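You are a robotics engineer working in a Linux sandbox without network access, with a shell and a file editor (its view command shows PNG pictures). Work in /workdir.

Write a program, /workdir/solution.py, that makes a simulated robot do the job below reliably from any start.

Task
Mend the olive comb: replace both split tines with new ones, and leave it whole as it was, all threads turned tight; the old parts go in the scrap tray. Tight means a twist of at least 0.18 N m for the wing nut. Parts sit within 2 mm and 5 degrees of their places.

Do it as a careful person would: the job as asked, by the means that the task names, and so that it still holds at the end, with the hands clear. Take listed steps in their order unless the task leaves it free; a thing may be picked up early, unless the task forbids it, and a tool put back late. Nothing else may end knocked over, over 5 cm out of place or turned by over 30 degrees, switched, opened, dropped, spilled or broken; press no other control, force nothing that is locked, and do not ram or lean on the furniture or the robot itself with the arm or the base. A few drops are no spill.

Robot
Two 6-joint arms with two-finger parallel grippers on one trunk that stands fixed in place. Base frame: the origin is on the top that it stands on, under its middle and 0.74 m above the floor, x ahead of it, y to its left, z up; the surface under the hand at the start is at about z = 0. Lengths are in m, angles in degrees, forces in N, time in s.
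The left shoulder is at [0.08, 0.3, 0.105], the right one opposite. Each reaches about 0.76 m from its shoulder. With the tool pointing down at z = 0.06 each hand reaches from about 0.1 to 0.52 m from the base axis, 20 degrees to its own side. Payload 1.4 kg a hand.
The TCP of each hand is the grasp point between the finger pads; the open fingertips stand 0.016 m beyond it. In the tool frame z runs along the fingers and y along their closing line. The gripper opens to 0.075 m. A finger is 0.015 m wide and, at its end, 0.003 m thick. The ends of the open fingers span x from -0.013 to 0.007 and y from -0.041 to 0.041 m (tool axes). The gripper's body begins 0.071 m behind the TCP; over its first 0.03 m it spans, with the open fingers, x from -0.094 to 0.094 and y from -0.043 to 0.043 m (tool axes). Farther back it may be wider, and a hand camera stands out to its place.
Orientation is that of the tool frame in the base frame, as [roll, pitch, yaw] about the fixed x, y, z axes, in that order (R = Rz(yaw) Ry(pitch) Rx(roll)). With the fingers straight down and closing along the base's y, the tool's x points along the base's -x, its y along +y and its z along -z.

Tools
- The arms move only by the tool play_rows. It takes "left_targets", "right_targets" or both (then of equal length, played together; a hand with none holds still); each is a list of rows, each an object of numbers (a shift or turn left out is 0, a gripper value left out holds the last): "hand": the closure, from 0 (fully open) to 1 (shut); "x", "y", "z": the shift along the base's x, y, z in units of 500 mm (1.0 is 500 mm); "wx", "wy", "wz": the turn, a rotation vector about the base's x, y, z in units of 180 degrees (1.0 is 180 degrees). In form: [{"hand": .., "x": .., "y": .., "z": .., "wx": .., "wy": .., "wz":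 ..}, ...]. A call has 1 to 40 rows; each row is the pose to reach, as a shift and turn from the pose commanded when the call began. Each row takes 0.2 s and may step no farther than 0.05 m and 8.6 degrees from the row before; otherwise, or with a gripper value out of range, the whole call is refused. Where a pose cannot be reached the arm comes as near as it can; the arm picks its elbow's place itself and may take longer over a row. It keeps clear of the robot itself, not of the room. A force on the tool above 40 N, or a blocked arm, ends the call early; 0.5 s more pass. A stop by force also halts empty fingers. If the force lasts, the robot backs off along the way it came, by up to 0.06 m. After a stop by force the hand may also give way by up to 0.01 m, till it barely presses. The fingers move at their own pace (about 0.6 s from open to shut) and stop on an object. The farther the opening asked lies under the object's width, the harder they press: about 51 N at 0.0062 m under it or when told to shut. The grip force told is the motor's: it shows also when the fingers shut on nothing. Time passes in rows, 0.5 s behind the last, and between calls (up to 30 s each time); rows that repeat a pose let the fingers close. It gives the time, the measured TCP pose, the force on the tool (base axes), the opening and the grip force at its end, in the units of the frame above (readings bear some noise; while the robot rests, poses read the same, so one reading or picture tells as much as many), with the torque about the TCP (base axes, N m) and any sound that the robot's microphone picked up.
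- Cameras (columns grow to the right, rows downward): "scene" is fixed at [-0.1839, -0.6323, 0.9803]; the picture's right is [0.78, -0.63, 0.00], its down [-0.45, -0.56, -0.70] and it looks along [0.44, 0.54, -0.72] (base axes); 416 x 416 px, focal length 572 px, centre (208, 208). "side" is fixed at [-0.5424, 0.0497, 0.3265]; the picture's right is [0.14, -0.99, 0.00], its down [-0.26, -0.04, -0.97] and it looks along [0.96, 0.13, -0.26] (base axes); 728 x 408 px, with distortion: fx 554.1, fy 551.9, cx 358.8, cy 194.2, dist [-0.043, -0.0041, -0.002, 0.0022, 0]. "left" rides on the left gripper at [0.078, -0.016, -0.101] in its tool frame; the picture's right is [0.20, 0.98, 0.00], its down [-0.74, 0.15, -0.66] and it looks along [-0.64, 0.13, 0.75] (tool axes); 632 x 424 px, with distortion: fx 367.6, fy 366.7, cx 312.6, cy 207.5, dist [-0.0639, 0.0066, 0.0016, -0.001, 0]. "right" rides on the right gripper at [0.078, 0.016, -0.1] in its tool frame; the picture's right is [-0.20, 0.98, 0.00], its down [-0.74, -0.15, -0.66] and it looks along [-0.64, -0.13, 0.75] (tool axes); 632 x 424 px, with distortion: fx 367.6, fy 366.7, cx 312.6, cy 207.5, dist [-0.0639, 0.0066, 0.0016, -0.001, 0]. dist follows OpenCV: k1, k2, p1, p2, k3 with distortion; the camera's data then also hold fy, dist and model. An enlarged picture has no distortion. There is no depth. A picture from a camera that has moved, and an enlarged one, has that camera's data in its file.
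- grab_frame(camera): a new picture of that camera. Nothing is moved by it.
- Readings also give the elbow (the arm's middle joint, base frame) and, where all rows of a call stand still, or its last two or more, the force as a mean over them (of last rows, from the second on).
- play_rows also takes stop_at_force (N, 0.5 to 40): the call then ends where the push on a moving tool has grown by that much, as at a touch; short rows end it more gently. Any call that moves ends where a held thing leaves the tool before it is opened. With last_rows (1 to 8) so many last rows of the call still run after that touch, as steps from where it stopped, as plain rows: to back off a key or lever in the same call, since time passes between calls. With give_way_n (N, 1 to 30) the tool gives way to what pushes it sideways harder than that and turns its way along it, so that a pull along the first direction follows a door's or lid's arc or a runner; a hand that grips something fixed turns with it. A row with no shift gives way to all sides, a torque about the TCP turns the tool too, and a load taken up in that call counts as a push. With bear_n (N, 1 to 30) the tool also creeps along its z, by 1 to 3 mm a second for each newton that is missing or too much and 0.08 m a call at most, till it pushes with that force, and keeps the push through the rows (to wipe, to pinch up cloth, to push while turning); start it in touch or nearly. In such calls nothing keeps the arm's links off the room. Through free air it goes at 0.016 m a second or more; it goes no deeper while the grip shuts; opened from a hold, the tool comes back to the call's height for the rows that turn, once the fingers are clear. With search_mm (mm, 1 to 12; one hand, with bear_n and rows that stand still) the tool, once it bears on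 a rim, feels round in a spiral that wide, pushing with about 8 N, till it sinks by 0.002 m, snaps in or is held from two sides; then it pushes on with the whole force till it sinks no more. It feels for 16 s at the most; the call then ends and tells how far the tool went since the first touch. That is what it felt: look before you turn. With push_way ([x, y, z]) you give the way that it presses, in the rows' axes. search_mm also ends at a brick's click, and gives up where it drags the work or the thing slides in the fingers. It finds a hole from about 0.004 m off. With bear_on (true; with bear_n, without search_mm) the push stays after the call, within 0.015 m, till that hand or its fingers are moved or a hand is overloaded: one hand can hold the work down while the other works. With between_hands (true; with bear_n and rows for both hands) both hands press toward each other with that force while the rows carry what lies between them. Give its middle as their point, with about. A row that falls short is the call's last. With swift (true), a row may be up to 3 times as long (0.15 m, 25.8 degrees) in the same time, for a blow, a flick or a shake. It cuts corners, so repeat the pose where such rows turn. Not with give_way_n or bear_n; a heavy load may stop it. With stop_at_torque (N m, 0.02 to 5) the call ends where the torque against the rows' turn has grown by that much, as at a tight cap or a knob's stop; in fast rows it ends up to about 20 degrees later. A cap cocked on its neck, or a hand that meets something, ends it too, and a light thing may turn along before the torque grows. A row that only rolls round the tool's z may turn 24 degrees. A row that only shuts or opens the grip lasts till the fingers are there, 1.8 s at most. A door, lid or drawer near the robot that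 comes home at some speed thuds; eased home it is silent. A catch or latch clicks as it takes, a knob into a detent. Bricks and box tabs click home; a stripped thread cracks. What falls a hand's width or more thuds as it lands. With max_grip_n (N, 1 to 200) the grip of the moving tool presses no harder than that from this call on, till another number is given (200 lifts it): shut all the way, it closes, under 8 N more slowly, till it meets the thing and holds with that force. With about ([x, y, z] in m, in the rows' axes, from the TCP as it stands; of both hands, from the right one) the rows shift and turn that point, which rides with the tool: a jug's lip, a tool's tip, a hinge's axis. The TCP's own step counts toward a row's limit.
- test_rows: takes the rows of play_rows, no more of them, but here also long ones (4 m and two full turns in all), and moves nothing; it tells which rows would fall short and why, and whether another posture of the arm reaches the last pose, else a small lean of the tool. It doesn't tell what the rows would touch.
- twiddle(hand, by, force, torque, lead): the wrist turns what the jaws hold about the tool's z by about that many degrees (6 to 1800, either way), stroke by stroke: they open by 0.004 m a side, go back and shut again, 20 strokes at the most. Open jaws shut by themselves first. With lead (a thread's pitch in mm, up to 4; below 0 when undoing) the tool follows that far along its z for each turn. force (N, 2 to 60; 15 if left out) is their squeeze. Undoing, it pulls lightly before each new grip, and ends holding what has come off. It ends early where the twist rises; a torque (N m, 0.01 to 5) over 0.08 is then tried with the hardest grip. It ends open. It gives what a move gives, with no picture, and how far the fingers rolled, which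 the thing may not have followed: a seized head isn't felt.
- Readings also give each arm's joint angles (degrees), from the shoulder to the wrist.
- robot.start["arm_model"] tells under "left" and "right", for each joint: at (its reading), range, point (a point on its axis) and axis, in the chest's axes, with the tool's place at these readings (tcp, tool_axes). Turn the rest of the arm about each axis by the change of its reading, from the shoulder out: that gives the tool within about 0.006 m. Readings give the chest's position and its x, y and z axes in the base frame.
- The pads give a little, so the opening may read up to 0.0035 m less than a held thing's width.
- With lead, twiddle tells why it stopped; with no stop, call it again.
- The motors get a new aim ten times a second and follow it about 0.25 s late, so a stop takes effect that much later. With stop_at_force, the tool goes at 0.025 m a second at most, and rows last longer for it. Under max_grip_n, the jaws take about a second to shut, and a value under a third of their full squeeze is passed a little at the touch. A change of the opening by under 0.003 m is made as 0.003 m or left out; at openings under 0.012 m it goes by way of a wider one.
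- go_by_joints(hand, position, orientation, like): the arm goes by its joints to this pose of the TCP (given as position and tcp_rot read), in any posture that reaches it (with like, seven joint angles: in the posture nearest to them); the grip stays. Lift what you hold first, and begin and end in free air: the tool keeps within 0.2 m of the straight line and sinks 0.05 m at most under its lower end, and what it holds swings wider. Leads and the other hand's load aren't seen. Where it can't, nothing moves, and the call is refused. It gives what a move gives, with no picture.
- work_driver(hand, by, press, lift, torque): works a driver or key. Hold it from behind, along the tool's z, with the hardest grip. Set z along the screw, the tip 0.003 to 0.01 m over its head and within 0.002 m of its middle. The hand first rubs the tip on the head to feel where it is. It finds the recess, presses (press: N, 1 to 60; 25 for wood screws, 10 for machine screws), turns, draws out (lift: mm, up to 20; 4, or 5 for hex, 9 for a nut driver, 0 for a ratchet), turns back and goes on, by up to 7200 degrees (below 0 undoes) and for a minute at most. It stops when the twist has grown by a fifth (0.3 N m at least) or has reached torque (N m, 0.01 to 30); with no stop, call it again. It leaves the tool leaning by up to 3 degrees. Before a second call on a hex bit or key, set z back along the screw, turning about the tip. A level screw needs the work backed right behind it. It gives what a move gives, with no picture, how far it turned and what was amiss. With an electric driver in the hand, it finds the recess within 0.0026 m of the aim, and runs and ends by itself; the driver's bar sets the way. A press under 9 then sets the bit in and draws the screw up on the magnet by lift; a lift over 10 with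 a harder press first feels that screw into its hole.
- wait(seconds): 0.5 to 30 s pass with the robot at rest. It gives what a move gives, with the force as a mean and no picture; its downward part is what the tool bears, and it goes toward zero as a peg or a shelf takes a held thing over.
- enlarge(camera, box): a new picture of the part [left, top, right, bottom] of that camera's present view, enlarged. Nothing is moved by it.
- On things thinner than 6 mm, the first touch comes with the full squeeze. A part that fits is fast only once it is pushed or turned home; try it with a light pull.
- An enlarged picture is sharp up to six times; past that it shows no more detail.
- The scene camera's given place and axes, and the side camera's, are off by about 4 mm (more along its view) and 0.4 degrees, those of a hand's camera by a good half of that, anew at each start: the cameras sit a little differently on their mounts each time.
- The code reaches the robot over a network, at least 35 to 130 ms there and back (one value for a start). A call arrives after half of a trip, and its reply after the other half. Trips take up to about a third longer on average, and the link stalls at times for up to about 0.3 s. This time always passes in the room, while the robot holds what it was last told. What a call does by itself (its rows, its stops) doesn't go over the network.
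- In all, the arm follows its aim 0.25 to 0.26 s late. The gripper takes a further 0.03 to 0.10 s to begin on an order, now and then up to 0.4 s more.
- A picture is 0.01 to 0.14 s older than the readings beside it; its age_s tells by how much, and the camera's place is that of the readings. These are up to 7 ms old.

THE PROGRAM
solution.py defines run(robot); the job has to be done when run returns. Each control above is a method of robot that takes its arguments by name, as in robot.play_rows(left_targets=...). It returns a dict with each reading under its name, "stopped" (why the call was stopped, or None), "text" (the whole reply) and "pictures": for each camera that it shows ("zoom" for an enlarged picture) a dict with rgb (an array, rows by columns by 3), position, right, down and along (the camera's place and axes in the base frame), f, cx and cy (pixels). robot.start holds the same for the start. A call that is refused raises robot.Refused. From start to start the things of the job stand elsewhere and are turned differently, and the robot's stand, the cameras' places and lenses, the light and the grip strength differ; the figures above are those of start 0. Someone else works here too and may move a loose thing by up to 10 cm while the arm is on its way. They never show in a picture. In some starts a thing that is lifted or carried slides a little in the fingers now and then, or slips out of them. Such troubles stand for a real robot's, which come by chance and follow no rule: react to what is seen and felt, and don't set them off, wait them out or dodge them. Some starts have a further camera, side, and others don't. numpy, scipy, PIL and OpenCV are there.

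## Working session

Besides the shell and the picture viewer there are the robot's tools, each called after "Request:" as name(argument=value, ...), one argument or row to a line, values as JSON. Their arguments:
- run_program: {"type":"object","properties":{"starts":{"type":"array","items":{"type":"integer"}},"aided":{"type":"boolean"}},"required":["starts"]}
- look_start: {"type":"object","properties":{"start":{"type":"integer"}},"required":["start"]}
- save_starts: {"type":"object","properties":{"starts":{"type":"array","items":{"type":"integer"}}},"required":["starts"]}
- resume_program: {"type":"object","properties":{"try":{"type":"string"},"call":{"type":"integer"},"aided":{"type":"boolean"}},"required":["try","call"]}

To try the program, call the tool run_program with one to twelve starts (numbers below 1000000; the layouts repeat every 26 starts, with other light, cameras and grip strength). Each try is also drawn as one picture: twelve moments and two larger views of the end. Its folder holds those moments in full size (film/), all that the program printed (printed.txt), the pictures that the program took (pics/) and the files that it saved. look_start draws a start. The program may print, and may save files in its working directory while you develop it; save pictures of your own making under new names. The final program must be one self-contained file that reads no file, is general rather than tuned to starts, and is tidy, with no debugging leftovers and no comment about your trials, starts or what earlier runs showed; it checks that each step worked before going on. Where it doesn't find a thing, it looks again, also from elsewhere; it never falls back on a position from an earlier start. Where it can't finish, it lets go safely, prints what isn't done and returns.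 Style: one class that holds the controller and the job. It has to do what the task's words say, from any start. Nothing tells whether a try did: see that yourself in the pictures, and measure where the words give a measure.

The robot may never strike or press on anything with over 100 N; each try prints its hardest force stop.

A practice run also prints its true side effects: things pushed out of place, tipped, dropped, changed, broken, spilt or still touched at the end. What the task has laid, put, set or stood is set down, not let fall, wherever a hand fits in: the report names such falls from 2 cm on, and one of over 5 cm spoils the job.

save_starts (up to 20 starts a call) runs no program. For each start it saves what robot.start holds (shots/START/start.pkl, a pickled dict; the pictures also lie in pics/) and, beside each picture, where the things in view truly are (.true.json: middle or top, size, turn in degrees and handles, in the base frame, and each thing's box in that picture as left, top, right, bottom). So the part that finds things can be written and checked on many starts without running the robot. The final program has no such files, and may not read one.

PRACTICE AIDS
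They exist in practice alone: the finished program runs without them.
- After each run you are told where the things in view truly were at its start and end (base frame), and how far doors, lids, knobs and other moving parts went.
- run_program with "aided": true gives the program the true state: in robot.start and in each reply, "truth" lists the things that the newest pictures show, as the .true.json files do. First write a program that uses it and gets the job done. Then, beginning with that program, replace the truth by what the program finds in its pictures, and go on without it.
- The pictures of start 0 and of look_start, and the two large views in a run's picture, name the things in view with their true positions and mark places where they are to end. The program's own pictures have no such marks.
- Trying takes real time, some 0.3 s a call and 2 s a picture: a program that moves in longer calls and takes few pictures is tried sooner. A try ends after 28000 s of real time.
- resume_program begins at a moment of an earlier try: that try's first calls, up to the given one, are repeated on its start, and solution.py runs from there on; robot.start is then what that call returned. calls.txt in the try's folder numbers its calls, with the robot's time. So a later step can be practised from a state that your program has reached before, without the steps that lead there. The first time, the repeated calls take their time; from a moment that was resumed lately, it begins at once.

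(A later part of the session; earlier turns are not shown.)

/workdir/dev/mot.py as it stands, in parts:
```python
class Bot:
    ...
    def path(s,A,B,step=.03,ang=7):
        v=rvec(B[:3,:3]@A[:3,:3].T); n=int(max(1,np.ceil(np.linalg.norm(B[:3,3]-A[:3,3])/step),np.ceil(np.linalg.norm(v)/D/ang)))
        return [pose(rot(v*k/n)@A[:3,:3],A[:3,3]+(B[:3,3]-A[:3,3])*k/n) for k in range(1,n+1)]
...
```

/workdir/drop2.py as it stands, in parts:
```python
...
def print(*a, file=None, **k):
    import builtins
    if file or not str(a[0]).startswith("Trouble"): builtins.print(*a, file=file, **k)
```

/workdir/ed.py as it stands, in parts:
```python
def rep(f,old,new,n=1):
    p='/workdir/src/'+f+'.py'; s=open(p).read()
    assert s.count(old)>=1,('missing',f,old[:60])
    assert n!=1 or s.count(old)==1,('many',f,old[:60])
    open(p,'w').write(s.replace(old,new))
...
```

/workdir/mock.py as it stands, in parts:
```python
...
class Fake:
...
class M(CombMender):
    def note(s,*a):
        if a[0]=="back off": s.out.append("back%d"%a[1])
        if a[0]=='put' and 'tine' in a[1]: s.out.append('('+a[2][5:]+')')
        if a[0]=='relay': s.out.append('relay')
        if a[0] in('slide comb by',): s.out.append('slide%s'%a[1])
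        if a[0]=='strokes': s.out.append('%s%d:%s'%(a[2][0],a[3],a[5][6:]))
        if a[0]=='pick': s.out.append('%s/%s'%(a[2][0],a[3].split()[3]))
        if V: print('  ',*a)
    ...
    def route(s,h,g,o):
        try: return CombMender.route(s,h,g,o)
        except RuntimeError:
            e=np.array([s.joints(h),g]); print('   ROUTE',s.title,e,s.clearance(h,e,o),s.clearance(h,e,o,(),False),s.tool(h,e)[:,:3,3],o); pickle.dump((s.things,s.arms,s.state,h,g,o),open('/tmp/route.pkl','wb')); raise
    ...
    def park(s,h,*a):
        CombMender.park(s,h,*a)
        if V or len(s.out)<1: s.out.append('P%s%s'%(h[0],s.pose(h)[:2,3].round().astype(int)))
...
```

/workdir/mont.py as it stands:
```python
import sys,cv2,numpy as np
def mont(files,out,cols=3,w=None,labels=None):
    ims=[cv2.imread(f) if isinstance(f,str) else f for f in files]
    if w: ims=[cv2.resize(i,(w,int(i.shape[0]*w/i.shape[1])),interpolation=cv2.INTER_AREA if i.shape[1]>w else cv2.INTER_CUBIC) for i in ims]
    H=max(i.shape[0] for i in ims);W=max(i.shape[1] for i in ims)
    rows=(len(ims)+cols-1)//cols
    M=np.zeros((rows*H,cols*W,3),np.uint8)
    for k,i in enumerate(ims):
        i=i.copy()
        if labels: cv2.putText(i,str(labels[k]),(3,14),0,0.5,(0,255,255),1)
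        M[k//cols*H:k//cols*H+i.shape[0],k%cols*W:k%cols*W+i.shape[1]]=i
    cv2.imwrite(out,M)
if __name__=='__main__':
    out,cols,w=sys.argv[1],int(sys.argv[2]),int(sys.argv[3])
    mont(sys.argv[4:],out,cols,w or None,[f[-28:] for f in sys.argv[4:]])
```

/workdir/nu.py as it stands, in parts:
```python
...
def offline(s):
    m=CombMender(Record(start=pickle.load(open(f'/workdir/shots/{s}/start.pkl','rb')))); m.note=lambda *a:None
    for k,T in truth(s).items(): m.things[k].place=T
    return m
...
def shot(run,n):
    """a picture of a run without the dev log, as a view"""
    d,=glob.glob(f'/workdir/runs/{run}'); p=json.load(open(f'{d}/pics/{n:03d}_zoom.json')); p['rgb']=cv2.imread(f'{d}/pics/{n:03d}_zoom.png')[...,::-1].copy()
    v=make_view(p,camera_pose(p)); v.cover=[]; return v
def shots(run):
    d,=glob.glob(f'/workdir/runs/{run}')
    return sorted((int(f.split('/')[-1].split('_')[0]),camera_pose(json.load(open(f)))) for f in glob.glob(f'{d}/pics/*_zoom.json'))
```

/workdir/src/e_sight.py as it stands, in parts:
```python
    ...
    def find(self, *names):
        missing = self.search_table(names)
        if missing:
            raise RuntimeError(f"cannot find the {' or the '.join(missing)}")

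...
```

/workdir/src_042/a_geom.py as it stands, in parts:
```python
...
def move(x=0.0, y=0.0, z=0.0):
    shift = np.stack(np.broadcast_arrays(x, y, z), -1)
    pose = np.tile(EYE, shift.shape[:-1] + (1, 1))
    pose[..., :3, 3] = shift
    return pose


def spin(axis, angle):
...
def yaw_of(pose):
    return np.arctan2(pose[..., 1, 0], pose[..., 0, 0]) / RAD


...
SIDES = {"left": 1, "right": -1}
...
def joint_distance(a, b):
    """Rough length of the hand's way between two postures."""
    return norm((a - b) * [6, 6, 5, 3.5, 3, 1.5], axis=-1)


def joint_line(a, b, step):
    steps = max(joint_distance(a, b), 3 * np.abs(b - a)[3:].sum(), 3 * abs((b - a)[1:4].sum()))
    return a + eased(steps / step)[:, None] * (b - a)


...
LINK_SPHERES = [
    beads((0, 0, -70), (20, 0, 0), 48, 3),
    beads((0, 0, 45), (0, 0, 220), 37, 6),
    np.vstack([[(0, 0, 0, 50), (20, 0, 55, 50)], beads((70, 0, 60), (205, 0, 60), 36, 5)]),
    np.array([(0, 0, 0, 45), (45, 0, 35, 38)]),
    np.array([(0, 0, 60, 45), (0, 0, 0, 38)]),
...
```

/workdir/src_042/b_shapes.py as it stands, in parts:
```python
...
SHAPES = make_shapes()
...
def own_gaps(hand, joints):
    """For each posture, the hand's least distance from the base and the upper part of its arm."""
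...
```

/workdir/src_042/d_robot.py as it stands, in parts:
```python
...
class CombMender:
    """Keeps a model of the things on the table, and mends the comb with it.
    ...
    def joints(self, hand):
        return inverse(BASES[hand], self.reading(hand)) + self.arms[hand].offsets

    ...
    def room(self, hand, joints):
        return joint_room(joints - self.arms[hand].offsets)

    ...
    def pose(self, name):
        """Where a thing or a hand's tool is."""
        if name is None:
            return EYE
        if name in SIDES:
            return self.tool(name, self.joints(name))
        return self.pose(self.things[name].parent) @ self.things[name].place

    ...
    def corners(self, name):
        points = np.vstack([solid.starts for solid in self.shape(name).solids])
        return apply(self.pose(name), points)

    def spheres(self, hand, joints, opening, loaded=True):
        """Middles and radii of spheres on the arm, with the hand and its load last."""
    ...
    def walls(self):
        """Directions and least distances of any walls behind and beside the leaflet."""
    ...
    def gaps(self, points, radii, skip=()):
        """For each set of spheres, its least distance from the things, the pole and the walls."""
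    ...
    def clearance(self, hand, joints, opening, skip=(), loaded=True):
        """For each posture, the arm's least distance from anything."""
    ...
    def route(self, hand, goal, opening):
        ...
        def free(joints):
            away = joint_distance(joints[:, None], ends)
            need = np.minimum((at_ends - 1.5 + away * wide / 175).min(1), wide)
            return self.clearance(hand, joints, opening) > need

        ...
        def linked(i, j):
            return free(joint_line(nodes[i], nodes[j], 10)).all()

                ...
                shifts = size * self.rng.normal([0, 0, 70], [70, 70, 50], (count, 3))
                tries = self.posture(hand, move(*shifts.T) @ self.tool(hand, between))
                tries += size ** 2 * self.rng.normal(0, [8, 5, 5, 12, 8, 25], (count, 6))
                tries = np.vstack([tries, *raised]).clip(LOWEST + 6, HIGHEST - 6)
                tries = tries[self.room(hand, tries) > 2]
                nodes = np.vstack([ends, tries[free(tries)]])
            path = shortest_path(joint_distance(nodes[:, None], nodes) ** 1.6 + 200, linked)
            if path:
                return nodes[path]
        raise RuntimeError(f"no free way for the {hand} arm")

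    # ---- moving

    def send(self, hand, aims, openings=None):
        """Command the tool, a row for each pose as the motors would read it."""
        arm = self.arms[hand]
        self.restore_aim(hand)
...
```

```bash
cd /workdir && awk '{printf "%s:%s:%s ", $1,$2,substr($4,1,1)}' runs/044_start422/calls.txt; cat nu.py; cat mockall.sh
```

```text
1:0.1:e 2:0.2:e 3:1.5:e 4:1.8:e 5:1.9:e 6:2.1:e 7:2.2:e 8:3.5:g 9:4.8:p 10:7.3:p 11:8.3:p 12:9.0:g 13:9.8:p 14:10.8:p 15:10.9:e 16:11.0:e 17:12.1:e 18:12.3:e 19:12.4:e 20:12.6:e 21:12.7:e 22:15.9:p 23:16.8:p 24:17.6:p 25:18.6:p 26:18.7:e 27:18.8:e 28:18.9:e 29:19.1:e 30:20.1:e 31:20.4:e 32:20.6:e 33:20.8:e 34:20.9:e 35:24.4:p 36:25.3:p 37:26.1:p 38:27.1:p 39:27.2:e 40:27.3:e 41:28.3:e 42:28.6:e 43:28.7:e 44:28.9:e 45:29.0:e 46:32.1:p 47:32.9:p 48:32.9:e 49:33.1:e 50:34.1:e 51:34.4:e 52:34.5:e 53:34.7:e 54:34.8:e 55:38.2:p 56:39.0:p 57:39.0:e 58:39.2:e 59:40.2:e 60:40.5:e 61:40.6:e 62:40.8:e 63:40.9:e 64:44.4:p 65:45.2:p 66:45.2:e 67:45.4:e 68:46.4:e 69:46.6:e 70:46.8:e 71:46.9:e 72:47.0:e 73:50.5:p 74:51.3:p 75:51.3:e 76:51.5:e 77:52.4:e 78:52.7:e 79:52.8:e 80:53.0:e 81:53.1:e 82:55.9:p 83:56.7:p 84:56.8:e 85:56.9:e 86:57.9:e 87:58.1:e 88:58.3:e 89:58.4:e 90:58.5:e 91:61.6:p 92:64.2:p 93:65.0:p 94:65.8:p 95:68.1:p 96:68.9:p 97:69.7:p 98:72.2:p 99:73.0:p 100:73.8:p 101:76.4:p 102:77.2:p 103:78.0:p 104:80.4:p 105:81.2:p 106:81.9:p 107:86.7:p 108:87.5:p 109:90.0:p import pickle,json,time,sys
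exec(''.join(open('/workdir/src/%s.py'%f).read() for f in('a_geom','b_shapes','c_vision','d_robot','e_sight','f_job')))
from mont import mont
np.set_printoptions(precision=2,suppress=True,linewidth=200)
def paint(view,scale=1):
    im=cv2.resize(np.clip(view.image[...,::-1],0,255).astype(np.uint8),None,fx=scale,fy=scale)
    for P,w in getattr(view,'marks',[]):
        for p,t in zip(((P+.5)*scale-.5)*16,w): cv2.circle(im,(int(p[0]),int(p[1])),14,(255,255,0) if t>.4 else (255,0,255),-1,cv2.LINE_AA,4)
    return im
def wire(im,view,solids,T,col=(0,0,255),scale=1):
    for s in solids:
        for a,b in zip(s.starts,s.ends): cv2.line(im,*[tuple((project(view,apply(inv(view.pose)@T,p))*scale).astype(int).tolist()) for p in(a,b)],col,1,cv2.LINE_AA)
def truth(s):
    t=json.load(open(f'/workdir/shots/{s}/pics/000_scene.true.json'))['things']; o={}
    P=lambda x:planar(x['centre'][0]*1000,x['centre'][1]*1000,x['yaw'])
    for x in t:
        if 'centre' in x:
            k={'keeper bar':'comb','scrap tray':'tray','leaflet':'leaflet'}.get(x['name'])
            if k: o[k]=P(x)
    o['block']=flatten(np.mean([P(x) for x in t if x['name']=='tine' and abs(x['centre'][2]-.054)<.002],0)); return o
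def offline(s):
    m=CombMender(Record(start=pickle.load(open(f'/workdir/shots/{s}/start.pkl','rb')))); m.note=lambda *a:None
    for k,T in truth(s).items(): m.things[k].place=T
    return m
import glob
def replay(run,n):
    """the model and view as they were at a look"""
    d,=glob.glob(f'/workdir/runs/{run}'); k=pickle.load(open(f'{d}/k/{n:04d}.pkl','rb')); s=int(d.split('start')[-1])
    m=CombMender(Record(start=pickle.load(open(f'/workdir/shots/{s%26}/start.pkl','rb')))); m.note=lambda *a:None; m.keep=lambda v:None
    for a,b in k['things'].items(): m.things[a].__dict__.update(b.__dict__)
    m.arms,m.state=k['arms'],k['state']; cam=k['camera']; m.truth=k['truth']
    pic=dict(k['pic'],rgb=cv2.imdecode(k['pic']['rgb'],1)); m.robot.enlarge=lambda **a:{'pictures':{'zoom':pic}}; m.whites[cam]=k['white']
    return m,m.look(cam)
def shot(run,n):
    """a picture of a run without the dev log, as a view"""
    d,=glob.glob(f'/workdir/runs/{run}'); p=json.load(open(f'{d}/pics/{n:03d}_zoom.json')); p['rgb']=cv2.imread(f'{d}/pics/{n:03d}_zoom.png')[...,::-1].copy()
    v=make_view(p,camera_pose(p)); v.cover=[]; return v
def shots(run):
    d,=glob.glob(f'/workdir/runs/{run}')
    return sorted((int(f.split('/')[-1].split('_')[0]),camera_pose(json.load(open(f)))) for f in glob.glob(f'{d}/pics/*_zoom.json'))
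cd /workdir; for s in ${@:-$(seq 0 25)}; do echo $s; done | xargs -P2 -I{} sh -c 'OMP_NUM_THREADS=1 timeout 250 python3 mock.py {} > /tmp/mock_{}.txt 2>&1 || echo "{} timeout/crash" >> /tmp/mock_{}.txt'
for s in ${@:-$(seq 0 25)}; do grep -v "^The comb" /tmp/mock_$s.txt | uniq | tail -4| cut -c1-200; done
```

Request:
save_starts(
  starts=[422],
)

```text
shots/422: start.pkl, pics/000_scene.true.json, pics/000_right.true.json, pics/000_left.true.json, pics/000_side.true.json
```

```bash
cd /workdir && cat mock.py | head -90; sed -n '/def search_table/,/def along_row/p' src/e_sight.py; sed -n '/def calibrate/,/def solve_offsets/p' src/e_sight.py; sed -n '/^def shortest_path/,/^def [a-z_]*(/p;/^def joint_line/,/^$/p;/^def joint_distance/,/^$/p' src/*.py; grep -n "^LOWEST\|^HIGHEST\|^BASES" src/*.py
```

```text
from nu import *
import traceback
class Fake:
    class Refused(Exception): pass
    def __init__(s,st):
        s.start=pickle.load(open(f'/workdir/shots/{st}/start.pkl','rb')); s.st=dict(s.start); s.t=0; s.cmd={}; s.worst=(99,)
    def set(s,h,T):
        s.cmd[h]=T; s.st=dict(s.st); s.st[h+'_position']=T[:3,3]/1000; s.st[h+'_tcp_rot']=Rotation.from_matrix(T[:3,:3]).as_euler('xyz',True); s.st.update(stopped=None,text='',time_s=s.t)
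    def go_by_joints(s,hand,position,orientation,like): s.t+=1; s.set(hand,s.m.reading(hand)); return s.st
    def play_rows(s,swift=False,**k):
        (key,rows),=k.items(); h=key.split('_')[0]; C=s.cmd[h]; P=[C]
        for r in rows:
            T=from_vector([0,0,0,r['wx']*180,r['wy']*180,r['wz']*180])@C; T[:3,3]=C[:3,3]+500*np.array([r['x'],r['y'],r['z']]); d=difference(P[-1],T); P.append(T)
            if norm(d[:3])>(150 if swift else 50) or norm(d[3:])>(25.8 if swift else 8.6): raise Exception('step too long %s'%d)
            if 'hand' in r: s.st[h+'_gripper_width']=(1-r['hand'])*.075 or s.shut
        q=inverse(BASES[h],np.array(P[1:])); room=joint_room(q).min()
        if room<-.3: print('   LIMIT',s.m.title,room.round(1),q[joint_room(q).argmin()])
        s.t+=.2*len(rows)+.6; s.set(h,P[-1]); return s.st
class M(CombMender):
    def note(s,*a):
        if a[0]=="back off": s.out.append("back%d"%a[1])
        if a[0]=='put' and 'tine' in a[1]: s.out.append('('+a[2][5:]+')')
        if a[0]=='relay': s.out.append('relay')
        if a[0] in('slide comb by',): s.out.append('slide%s'%a[1])
        if a[0]=='strokes': s.out.append('%s%d:%s'%(a[2][0],a[3],a[5][6:]))
        if a[0]=='pick': s.out.append('%s/%s'%(a[2][0],a[3].split()[3]))
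        if V: print('  ',*a)
    def checkpoint(s,t): s.title=t
    def keep(s,v): pass
    def find(s,*n):
        for k,T in truth(s.n).items(): s.things[k].place=T
    def calibrate(s,h):
        av=[]
        for i in range(5): s.travel(h,s.viewpoint(h,s.landmarks('comb'),75,av),75); av.append(s.joints(h))
        o=np.random.default_rng(SEED*1000+s.n*2+(h=='left')).normal(0,[.5,.5,.7,2.4,1.2,2.7]); s.arms[h].offsets=o; s.arms[h].base=true_base(h,o)
        s.arms[h].calibrated=True; s.orange={'tine 2':[0],'tine 5':[0],'tine 1':[1]}
    def see(s,h,n,clearly=False): return 1
    def see_held(s,h): pass
    def nut_on_stud(s,v,n): return 1
    def grips(s,h,n): s.robot.shut=np.mean(s.handling(n).widths)/1000+.001; s.grip(h,0); return 1
    def slide_comb(s,g): s.robot.shut=.047; CombMender.slide_comb(s,g)
    def comes_off(s,h,n,p):
        if s.things[n].place[2,3]>49.5: s.attach(n,h,s.pose(n)); s.slide(h,move(z=11)@p); return True
    def tighten(s,h,n,st,a):
        s.turn(h,n,st,a,180); return s.things[n].place[2,3]<41.7
    def plug_in(s,h,place): s.slide(h,s.tool_for(h,s.pose('comb')@place)); return 1
    slip_on=plug_in
    def sits(s,h,n): return 1
    def in_tray(s,h,n):
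        s.travel(h,s.viewpoint(h,s.corners("tray"),75),75); e=(inv(s.pose("tray"))@s.pose(h)@s.arms[h].mount)[:3,3]; s.out.append("T%.0f@%.0f"%(norm(e),np.degrees(np.arcsin(e[2]/norm(e))))); return 1
    def hover(s,h,p,t): s.slide(h,s.tool_for(h,s.pose('comb')@p)); return 0
    def route(s,h,g,o):
        try: return CombMender.route(s,h,g,o)
        except RuntimeError:
            e=np.array([s.joints(h),g]); print('   ROUTE',s.title,e,s.clearance(h,e,o),s.clearance(h,e,o,(),False),s.tool(h,e)[:,:3,3],o); pickle.dump((s.things,s.arms,s.state,h,g,o),open('/tmp/route.pkl','wb')); raise
    def choose(s,h,P,c,*a,**k):
        r=CombMender.choose(s,h,P,c,*a,**k)
        if r[0] is None and V and sys._getframe(1).f_code.co_name=='bring':
            q=s.posture(h,P); ok=s.room(h,q)>1.5; print('   bring',len(P),ok.sum(),np.sort(s.clearance(h,q[ok],a[1],(),False))[-5:] if ok.any() else '')
        return r
    def command(s,h,j,o=None):
        r=joint_room(j-s.arms[h].offsets).min()
        if r<-1.5 and sys._getframe(3).f_code.co_name!='turn': s.out.append('CLIP%.0f:%s'%(r,sys._getframe(2).f_code.co_name))
        CombMender.command(s,h,j,o)
    def play(s,h,*a,**k):
        s.arms[h].lag=np.full(6,1e-3); s.arms[h].sag=np.zeros(6); CombMender.play(s,h,*a,**k)
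    def park(s,h,*a):
        CombMender.park(s,h,*a)
        if V or len(s.out)<1: s.out.append('P%s%s'%(h[0],s.pose(h)[:2,3].round().astype(int)))
    def trouble(s):
        s.nr+=1; s.out.append('TROUBLE:'+str(sys.exc_info()[1]))
        if V: print(traceback.format_exc()[-0:].count('line'))
        if s.nr>3: print(s.n,*s.out,'FAILED',s.title); sys.exit()
V='v' in sys.argv
import os
SEED=int(os.environ.get('SEED',0))
for n in ([int(a) for a in sys.argv[1:] if a!='v'] or range(26))*(__name__=='__main__'):
    r=Fake(n); m=r.m=M(r); m.n=n; m.out=[]; m.nr=0; t0=time.time(); m.mend()
    print(n,*m.out,'sim %.0f cpu %.0f'%(r.t,time.time()-t0),flush=True)
    def search_table(self, names):
        """Look for things all over the table, swinging the arms about; gives those not found."""
        missing = list(names)
        for swing in (None, 50, 15, -25, 80, -55):
            for hand in SIDES if swing is not None else ():
                self.park(hand, swing)
            for camera in sorted(self.lenses, key=lambda camera: camera in SIDES):
                view = self.look(camera)
                for name in list(missing):
                    matches = self.spot(view, name)
                    if matches:
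                        self.things[name].place = best_of(matches).pose
                        self.things[name].place = self.level(name)
                        missing.remove(name)
                if not missing:
                    return []
        return missing

    def find(self, *names):
        missing = self.search_table(names)
        if missing:
            raise RuntimeError(f"cannot find the {' or the '.join(missing)}")

    def see(self, hand, name, clearly=False):
        """Correct a resting thing's place by the hand's camera; gives the view if it shows."""
        prior = self.level(name)
        view = self.look_at(hand, name)
        found = self.match_standing(view, name, prior, 4, 3)
        if found.count < 50:
            return None
        if found.quality < 0.64:
            found = best_of([found, self.match_standing(view, name, prior, 15, 12, True)])
        if found.quality < 0.58:
            if clearly:
                return None
            found = best_of([found] + self.spot(self.look(hand), name))
        if not found.good:
            self.lose(name)
        if name in ("comb", "bar") and "bar" not in self.children(hand):
            found = self.along_row(view, name, found)
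        self.things[name].place = found.pose
        return view

    def along_row(self, view, name, found):
    def calibrate(self, hand):
        """Find how the camera sits on the hand, and the joints' offsets, from views of the comb."""
        arm, fingers, views = self.arms[hand], [], []
        given = inv(arm.given_mount), spread((2.3, 2.3, 4.5), 0.25, arm.given_mount)
        for opening in (75, 45, 20, 60, 30) * 3:
            postures = [view.joints for view in views]
            viewpoint = self.viewpoint(hand, self.landmarks("comb"), opening, postures)
            self.travel(hand, viewpoint, opening)
            if len(fingers) < 4:
                close = self.look(hand, apply(self.pose(hand), [-5, 0, 5]), 42)
                fingers.append((close, [(finger_solids(self.opening(hand)), EYE)], ()))
                seat = fit(fingers, *given, reaches=(40, 25, 15, 8, 5, 3))
                self.note("fingers q %.2f" % seat.quality, to_vector(seat.pose @ arm.given_mount).round(2))  # DEV
                arm.mount = inv(seat.pose)
            view = self.look(hand)
            found = self.match_standing(view, "comb", self.level("comb"), 6, 3, True)
            if not views or found.quality < 0.62:
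                found = best_of([found] + self.spot(view, "comb"))
            if not found.good:
                self.find("comb")
                continue
            found = self.match(view, "comb", found.pose, spread(10, 5))
            found.joints, self.things["comb"].place = self.joints(hand) - arm.offsets, found.pose
            self.weigh_tines(view)
            views.append(found)
            while not self.solve_offsets(hand, views, seat) and len(views) > 1:
                del views[0]
            if len(views) == 5:
                arm.calibrated = True
                return
        raise RuntimeError(f"cannot calibrate the {hand} arm")

    def solve_offsets(self, hand, views, seat):
def shortest_path(lengths, linked):
    """Nodes on a way from node 0 to node 1, testing only the links that it would use."""
    for _ in range(70):
        totals, before = dijkstra(lengths, indices=0, return_predecessors=True)
        if not np.isfinite(totals[1]):
            break
        path = [1]
        while path[0]:
            path.insert(0, before[path[0]])
        blocked = [(i, j) for i, j in zip(path, path[1:]) if not linked(i, j)]
        if not blocked:
            short = [0]
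            while short[-1] != 1:
                short.append(next(j for j in path[::-1] if linked(short[-1], j)))
            return short
        for i, j in blocked:
            lengths[i, j] = lengths[j, i] = np.inf
    return None


def spread(shift, turn, frame=EYE):
def joint_distance(a, b):
    """Rough length of the hand's way between two postures."""
    return norm((a - b) * [6, 6, 5, 3.5, 3, 1.5], axis=-1)

def joint_line(a, b, step):
    steps = max(joint_distance(a, b), 3 * np.abs(b - a)[3:].sum(), 3 * abs((b - a)[1:4].sum()))
    return a + eased(steps / step)[:, None] * (b - a)

src/a_geom.py:145:BASES = {hand: np.array([60.0, 300 * side, 105]) for hand, side in SIDES.items()}
src/a_geom.py:146:LOWEST = np.array([-146, -87, 8, -87.6, -84, -117])
src/a_geom.py:147:HIGHEST = np.array([146, 117, 173, 87.6, 84, 117])
```

```bash
cd /workdir && timeout 200 python3 mock.py 422 | cut -c1-400 | head -30; cat > t422.py <<'E'
from nu import *
for s in (422,6,404%26):
    m=offline(s)
    h='left'; q=m.joints(h); print(s,q,m.pose(h)[:3,3],m.clearance(h,q[None],75), 'own',own_gaps(h,q[None]))
    P,r=m.spheres(h,q[None],75); b=len(LINK_SPHERES[0])
    print(' gaps',m.gaps(P[:,b:],r[b:]),'no leaflet',m.gaps(P[:,b:],r[b:],['leaflet']))
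    w,l=m.walls(); print(' walls',(l-P[0,b:]@w-r[b:,None]).min(0), l)
    print(m.pose('leaflet')[:3,3],yaw_of(m.pose('leaflet')), m.corners('leaflet').min(0), m.corners('leaflet').max(0))
E
python3 t422.py; python3 mont.py v/a.png 2 600 shots/422/pics/000_{scene,side}.png
```

```text
The comb is mended.
422 back4 r18:3.2 r6:1.1 r/0 r/3 (61) T307@69 r/4 (51) T312@55 r/1 r/1 r/0 r18:3.2 r/0 r18:3.2 r6:1.1 r/0 r6:1.1 r18:3.2 sim 607 cpu 26
422 [15.37  3.75 95.99 81.8  -0.31 14.97] [288.6 373.7 147. ] [-33.81] own [30.]
 gaps [-33.81] no leaflet [20.66]
 walls [ 20.66  20.    20.   577.15 339.16 180.79 359.36] [551.18 447.54 333.47 918.33 875.99 207.02 228.33]
[584. 258.   0.] 2.0 [372.21 153.73   1.  ] [797.26 320.3  264.  ]
6 [15.38  3.8  95.96 81.78 -0.31 14.98] [288.8 373.8 146.9] [-34.01] own [30.]
 gaps [-34.01] no leaflet [20.51]
 walls [ 20.51  20.    20.   576.98 338.94 180.97 359.39] [551.18 447.63 333.5  918.33 875.99 207.02 228.33]
[584. 258.   0.] 2.0 [372.21 153.73   1.  ] [797.26 320.3  264.  ]
14 [-11.81  25.11  74.04  81.76  -0.5  -11.81] [387.3 220.9 124.8] [-15.63] own [30.]
 gaps [-15.63] no leaflet [30.]
 walls [180.98  78.06  47.41 522.32 342.56 199.7  301.49] [629.63 416.5  346.81 958.86 909.37 244.22 191.01]
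[569. 288.   0.] -5.0 [351.35 173.07   1.  ] [782.99 361.09 264.  ]
```

View /workdir/v/a.png

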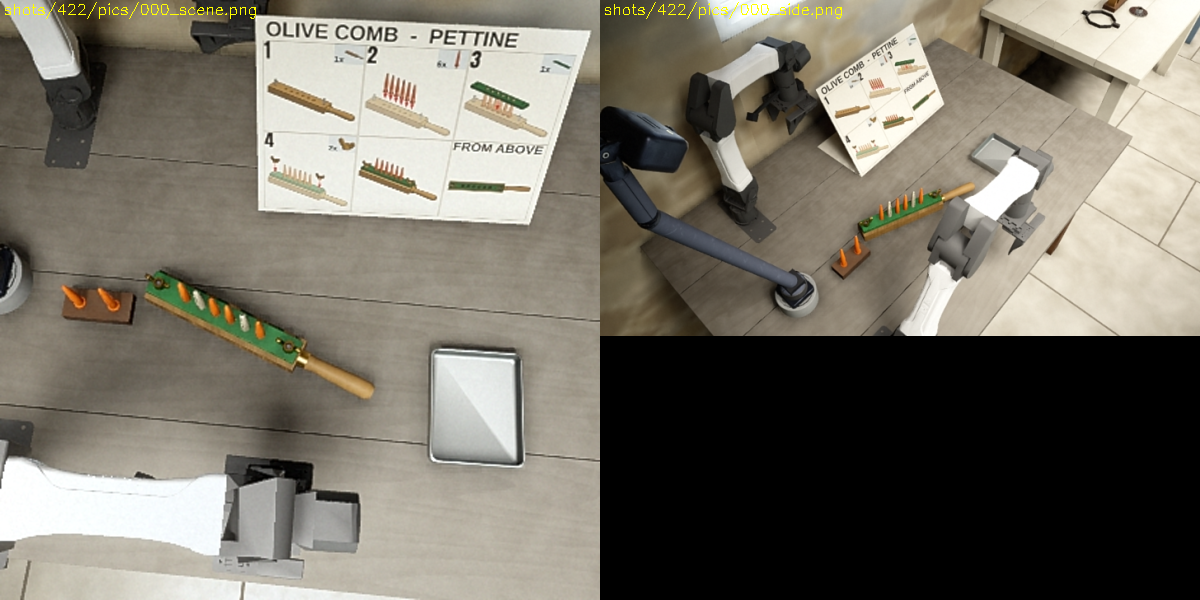

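```bash
cd /workdir && cat > tpark.py <<'E'
import sys
args=sys.argv[1:]; sys.argv=sys.argv[:1]
from mock import *
N=int(args[0])
for n in map(int,args[1:]):
    res=[];t0=time.time()
    for k in range(N):
        r=Fake(n); m=r.m=M(r); m.n=n; m.out=[]; m.nr=0; m.title=''; m.find(); g=np.random.default_rng(k)
        m.route=lambda *a:CombMender.route(m,*a)
        d=g.normal(0,[8,8,1.2]); L=m.things['leaflet']; L.place=move(*d[:2])@L.place@spin('z',d[2]); m.rng=g
        for h in SIDES:
            t=time.time()
            try: m.park(h); o='%s%s'%(h[0],m.pose(h)[:2,3].round().astype(int))
            except RuntimeError as e: o='FAIL%s%s'%(h[0],d.round())
            if 'FAIL' in o or time.time()-t>1: res.append(o+'%.1f'%(time.time()-t))
    print(n,'fails',sum('FAIL' in x for x in res),'of',N,'cpu %.0f'%(time.time()-t0),*res,flush=True)
E
timeout 500 python3 tpark.py 30 422; python3 - <<'E'
import sys; sys.path.insert(0,'/workdir')
from nu import *
m=offline(422)
for n,_ in shots('044_start422')[:7]:
    v=shot('044_start422',n); print(n,v.pose[:3,3],v.size,v.f if hasattr(v,'f') else '')
print(SHAPES['leaflet'].boxes)
E
sed -n '/    def look(/,/def search_table/p' /workdir/src/e_sight.py
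```

```text
1 [ 479.6 -283.9  992.5] [416 416] 
2 [ 479.6 -283.9  992.5] [416 416] 
3 [ 479.6 -283.9  992.5] [416 416] 
4 [ 479.6 -283.9  992.5] [416 416] 
5 [ 479.6 -283.9  992.5] [416 416] 
6 [ 479.6 -283.9  992.5] [416 416] 
7 [ 479.6 -283.9  992.5] [416 416] 
[[  0.   -81.46   8.   200.     0.     0.    12.  ]
 [  0.   -74.66  20.   200.     0.     0.    12.  ]
 [  0.   -67.86  32.   200.     0.     0.    12.  ]
 [  0.   -61.05  44.   200.     0.     0.    12.  ]
 [  0.   -54.25  56.   200.     0.     0.    12.  ]
 [  0.   -47.44  68.   200.     0.     0.    12.  ]
 [  0.   -40.64  80.   200.     0.     0.    12.  ]
 [  0.   -33.84  92.   200.     0.     0.    12.  ]
 [  0.   -27.03 104.   200.     0.     0.    12.  ]
 [  0.   -20.23 116.   200.     0.     0.    12.  ]
 [  0.   -13.42 128.   200.     0.     0.    12.  ]
 [  0.    -6.62 140.   200.     0.     0.    12.  ]
 [  0.     0.18 152.   200.     0.     0.    12.  ]
 [  0.     6.99 164.   200.     0.     0.    12.  ]
 [  0.    13.79 176.   200.     0.     0.    12.  ]
 [  0.    20.6  188.   200.     0.     0.    12.  ]
 [  0.    27.4  200.   200.     0.     0.    12.  ]
 [  0.    34.2  212.   200.     0.     0.    12.  ]
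 [  0.    41.01 224.   200.     0.     0.    12.  ]
 [  0.    47.81 236.   200.     0.     0.    12.  ]
 [  0.    54.62 248.   200.     0.     0.    12.  ]
 [  0.    61.42 260.   200.     0.     0.    12.  ]
 [  0.    30.    50.   210.    67.    50.     0.  ]
 [  0.    78.   130.   210.    19.   130.     0.  ]]
    def look(self, camera, middle=None, radius=0):
        """A view from a camera, enlarged on the ball of this radius round any middle given."""
        lens, arm = self.lenses[camera], self.arms.get(camera)
        size = np.array(lens["rgb"].shape[1::-1])
        centre = half = size / 2
        if middle is not None:
            pose = self.pose(camera) @ arm.mount if arm else camera_pose(lens)
            seen = apply(inv(pose), middle)
            scale = lens["f"] / max(seen[2], 30)
            half = half * np.clip(radius * scale / half[1], 1 / 6, 1)
            centre = np.clip(seen[:2] * scale + [lens["cx"], lens["cy"]], half, size - half)
        box = np.rint(np.r_[centre - half, centre + half]).astype(int).tolist()
        picture = self.robot.enlarge(camera=camera, box=box)["pictures"]["zoom"]
        view = make_view(picture, camera_pose(picture), self.whites.get(camera))
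        view.camera, view.cover, self.whites[camera] = camera, [], view.white
        if arm:
            view.pose = self.pose(camera) @ arm.mount
            view.cover = [(hand_cover(self.opening(camera)), inv(arm.mount))]
        hide(view, np.vstack([POLE] + [self.arm_spheres(hand) for hand in SIDES if hand != camera]))
        self.keep(view)  # DEV
        return view

    def look_at(self, camera, name, pose=None):
        points = np.vstack([self.corners(part) for part in self.family(name)])
        if pose is not None:
            points = apply(pose @ inv(self.pose(name)), points)
        middle = (points.min(0) + points.max(0)) / 2
        return self.look(camera, middle, 1.1 * norm(points - middle, axis=1).max() + 12)

    def surroundings(self, view, name, hollow=("tray",)):
        """The parts that a view may show beside a thing and what it carries."""
        others = self.known() + self.children(view.camera)
        return [(self.shape(other).solids, inv(view.pose) @ self.pose(other)) for other in others
                if other not in (*self.family(name), *hollow)] + view.cover

    def match(self, view, name, prior, cov, coarse=False):
        """Fit a thing with all that it carries to a view; the pose found is in the base frame."""
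        origin, parts = inv(self.pose(name)), [name] if name == "tray" else self.family(name)
        model = [(self.shape(part).solids, origin @ self.pose(part)) for part in parts]
        sight, prior = (view, model, self.surroundings(view, name)), inv(view.pose) @ prior
        start = search(sight, prior, cov, self.rng) if coarse else None
        found = fit([sight], prior, cov, start, (20, 10, 5, 3))
        self.note("match", view.camera, name, "q %.2f n %d" % (found.quality, found.count), to_vector(inv(prior) @ found.pose).round(1), coarse)  # DEV
        found.seen, found.pose = found.pose, view.pose @ found.pose
        found.good = found.quality > 0.48 and found.count >= 25
        return found

    def match_standing(self, view, name, prior, shift, turn, coarse=False):
        """Fit a thing that rests on the table, within about shift and turn of the prior."""
        height, lean = (2, 4) if self.things[name].hold else (0.5, 0.3)
        cov = spread((shift, shift, height), (lean, lean, turn), inv(self.things[name].rest))
        if view.camera in SIDES:
            errors = (1.5, 0.6) if self.arms[view.camera].calibrated else (6, 2.5)
            cov = cov + spread(*errors, inv(prior) @ self.pose(view.camera))
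        return self.match(view, name, prior, cov, coarse)

    def spot(self, view, name):
        """Search a whole view for a thing that rests on the table."""
        thing, matches = self.things[name], []
        before, thing.place = thing.place, thing.rest
        points = np.vstack([moved(self.pose(part), self.shape(part).probes)
                            for part in self.family(name)])
        thing.place = None

        def allowed(places):
            x, y, yaw = places.T
            good = (x > -80) & (np.hypot(x, y) < 1000)
            if name == "leaflet":
                return good & (y * np.cos(yaw * RAD) > (x + 100) * np.sin(yaw * RAD))
            if name == "bar" and before is not None:  # its ends look alike; it keeps its way round
                good &= np.cos((yaw - yaw_of(before)) * RAD) > 0
            return good & (self.gaps(np.c_[x, y, 0 * x + 10][:, None], np.zeros(1)) > 0)

        least = points[:, 4].clip(0).sum() * {"leaflet": 0.35, "tray": 0.5}.get(name, 0.2)
        for merit, place in locate(view, points, allowed, self.rng, 3):
            self.note("spot", view.camera, name, "%.2f" % (merit / points[:, 4].clip(0).sum()), place.round())  # DEV
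            if merit > least:
                least = max(least, 0.75 * merit)
                thing.place = planar(*place) @ thing.rest
                close = view if view.camera in SIDES else self.look_at(view.camera, name)
                matches.append(self.match_standing(close, name, thing.place, 6, 4))
        thing.place = before
        enough = 0 if thing.kind in ("nut", "tine", "split") else 80
        return [found for found in matches if found.good and found.count > enough]

    def search_table(self, names):Traceback (most recent call last):
  File "/workdir/tpark.py", line 3, in <module>
    from mock import *
  File "/workdir/mock.py", line 77, in <module>
    for n in ([int(a) for a in sys.argv[1:] if a!='v'] or range(26))*(__name__=='__main__'):
             ~~~~~~~~~~~~~~~~~~~~~~~~~~~~~~~~~~~~~~~~~~~~~~~~~~~~~~~^^~~~~~~~~~~~~~~~~~~~~~
TypeError: unsupported operand type(s) for *: 'range' and 'bool'
```

```bash
cd /workdir && sed -i 's/or range(26))\*/or list(range(26)))*/' mock.py && OMP_NUM_THREADS=1 timeout 550 python3 tpark.py 30 422
```

```text
422 fails 6 of 30 cpu 53 FAILl[ 1. -1.  1.]2.7 l[293 215]2.7 l[293 215]2.7 FAILl[-5. -1.  2.]3.6 l[275 176]2.9 l[293 215]1.0 l[275 176]2.9 l[293 215]1.2 l[293 215]1.7 FAILl[ 0. 11.  1.]2.3 l[293 215]2.0 FAILl[-11.  -7.   0.]3.3 FAILl[-5.  5.  1.]2.8 FAILl[-3. -9.  1.]3.5 l[293 215]2.0 l[293 215]2.2 l[275 176]2.6 l[293 215]2.6 l[305 158]3.0 l[293 215]2.5 l[293 215]1.6
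```

```bash
cd /workdir && cat ed.py && grep -n "def shortest_path" src/*.py && python3 - <<'E'
from ed import *
import re
f=[f for f in('a_geom','b_shapes','c_vision') if 'def shortest_path' in open('src/%s.py'%f).read()][0]
rep(f,'''        if not blocked:
            short = [0]
            while short[-1] != 1:
                short.append(next(j for j in path[::-1] if linked(short[-1], j)))
            return short
        for i, j in blocked:
            lengths[i, j] = lengths[j, i] = np.inf
    return None
''','''        if not blocked:
            return cut_short(path, linked)
        for i, j in blocked:
            lengths[i, j] = lengths[j, i] = np.inf
    return None


def cut_short(path, linked):
    """A way through nodes without those that it can skip."""
    if len(path) < 3:
        return path
    onward = next((k for k in range(len(path) - 1, 1, -1) if linked(path[0], path[k])), 1)
    return path[:1] + cut_short(path[onward:], linked)


def grow_path(ends, lures, free):
    """Postures on a way through narrows, by trees that grow from both ends until they meet."""
    trees = [[[end]] for end in ends]
    for turn, lure in enumerate(lures):
        for tree in trees[::(-1) ** turn]:
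            branch = tree[joint_distance(np.array([branch[-1] for branch in tree]), lure).argmin()]
            way = joint_line(branch[-1], lure, 10)
            reached = np.cumprod(free(way)).sum()
            if not reached:
                break
            lure = way[-1 if reached == len(way) else reached * 3 // 4]
            tree.append(branch + [lure])
        if reached == len(way):
            return trees[0][-1] + trees[1][-1][-2::-1]
    return None
''')
rep('d_robot','''                return nodes[path]
        raise RuntimeError(f"no free way for the {hand} arm")
''','''                return nodes[path]
        lures = (start + self.rng.random((4000, 1)) * (goal - start)
                 + self.rng.normal(0, [15, 20, 20, 30, 25, 60], (4000, 6)))
        path = grow_path(ends, lures[self.room(hand, lures) > 4][:1000], free)
        if not path:
            raise RuntimeError(f"no free way for the {hand} arm")
        return cut_short(path, lambda a, b: free(joint_line(a, b, 10)).all())
''')
E
sed -n '/^def eased/,/^$/p;/^def joint_room/,/^$/p' src/a_geom.py; OMP_NUM_THREADS=1 timeout 550 python3 tpark.py 60 422
```

```text
def rep(f,old,new,n=1):
    p='/workdir/src/'+f+'.py'; s=open(p).read()
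    assert s.count(old)>=1,('missing',f,old[:60])
    assert n!=1 or s.count(old)==1,('many',f,old[:60])
    open(p,'w').write(s.replace(old,new))
def fn(f,name,new):
    """replace a def (up to the next def / section / end at the same indent)"""
    import re
    p='/workdir/src/'+f+'.py'; s=open(p).read()
    m=re.search(r'^( *)def '+name+r'\(',s,re.M); assert m,('missing',f,name)
    ind=m.group(1); e=re.compile(r'\n+(?=^ {0,%d}[^ \n)])'%len(ind),re.M).search(s,m.end())
    end=e.start() if e else len(s.rstrip('\n'))
    a=m.start()
    if not new.strip(): s=s[:a].rstrip('\n')+s[end:]
    else: s=s[:a]+new.strip('\n')+s[end:]
    open(p,'w').write(s)
src/a_geom.py:113:def shortest_path(lengths, linked):
def eased(steps):
    """Shares of a way that is so many steps long, with half a step at either end."""
    count = max(int(np.ceil(steps)), 1)
    return np.minimum((np.arange(count + 1) + 0.5) / count, 1)

def joint_room(joints):
    """Degrees left to the nearest joint limit or to a stretched elbow."""
    room = np.minimum(joints - LOWEST, HIGHEST - joints).min(-1)
    return np.minimum(room, joints[..., 2] - 28)

422 fails 0 of 60 cpu 195 l[293 215]5.9 l[293 215]2.6 l[293 215]2.2 l[305 158]5.8 l[275 176]3.0 l[293 215]1.2 l[275 176]2.7 l[293 215]1.2 l[293 215]2.2 l[293 215]4.7 l[293 215]2.2 l[275 176]7.7 l[293 215]6.5 l[305 158]5.2 l[293 215]1.8 l[293 215]2.1 l[275 176]2.6 l[293 215]2.6 l[305 158]2.5 l[293 215]2.7 l[293 215]1.5 l[293 215]2.3 l[293 215]1.9 l[305 158]12.8 l[293 215]6.5 l[293 215]1.6 l[293 215]2.8 l[275 176]7.8 l[293 215]6.7 l[293 215]6.8 l[293 215]1.2 l[293 215]3.0 l[293 215]1.2 l[293 215]1.3 l[293 215]4.9 l[293 215]8.3 l[293 215]2.2 l[293 215]5.7 l[293 215]5.2 l[293 215]8.3 l[305 158]9.6 l[305 158]10.9 l[293 215]6.6 l[293 215]5.3
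```

```bash
cd /workdir && python3 - <<'E'
from ed import *
rep('d_robot','''        if not path:
            raise RuntimeError(f"no free way''','''        self.note("GROWN", hand, path and len(path))  # DEV
        if not path:
            raise RuntimeError(f"no free way''')
E
cat build.py | head -70; python3 build.py troubles=25 "stop=set the comb within reach"
```

```text
"""build.py [final] [stop=TITLE] [troubles=N] [resume=RUN:CALL] [extra=file]"""
import sys,re,base64,zlib,glob
o=dict((a.split('=',1)+[1])[:2] for a in sys.argv[1:])
parts=[open(f).read().strip('\n') for f in sorted(glob.glob('/workdir/src/?_*.py'))]
src=''
for p in parts: src+=('' if not src else '\n\n' if p.startswith(' ') else '\n\n\n')+p
src+='\n'
if 'final' in o:
    src=''.join(l for l in src.splitlines(True) if '# DEV' not in l)
else:
    saved=''
    if 'resume' in o:
        r,c=o['resume'].split(':'); d,=glob.glob(f'/workdir/runs/{r}*'); saved=base64.b64encode(zlib.compress(open(f'{d}/k/cp{int(c):04d}.pkl','rb').read())).decode(); print('resume',d.split('/')[-1],c)
    src+=f"\nSAVED={saved!r}\nSTOP={o.get('stop','')!r}\nTROUBLES={o.get('troubles',0)}\n"+open('/workdir/devtail.py').read()
    if 'extra' in o: src+=open(o['extra']).read()
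compile(src,'solution.py','exec'); open('/workdir/solution.py','w').write(src); print(len(src.splitlines()),'lines')
2554 lines
```

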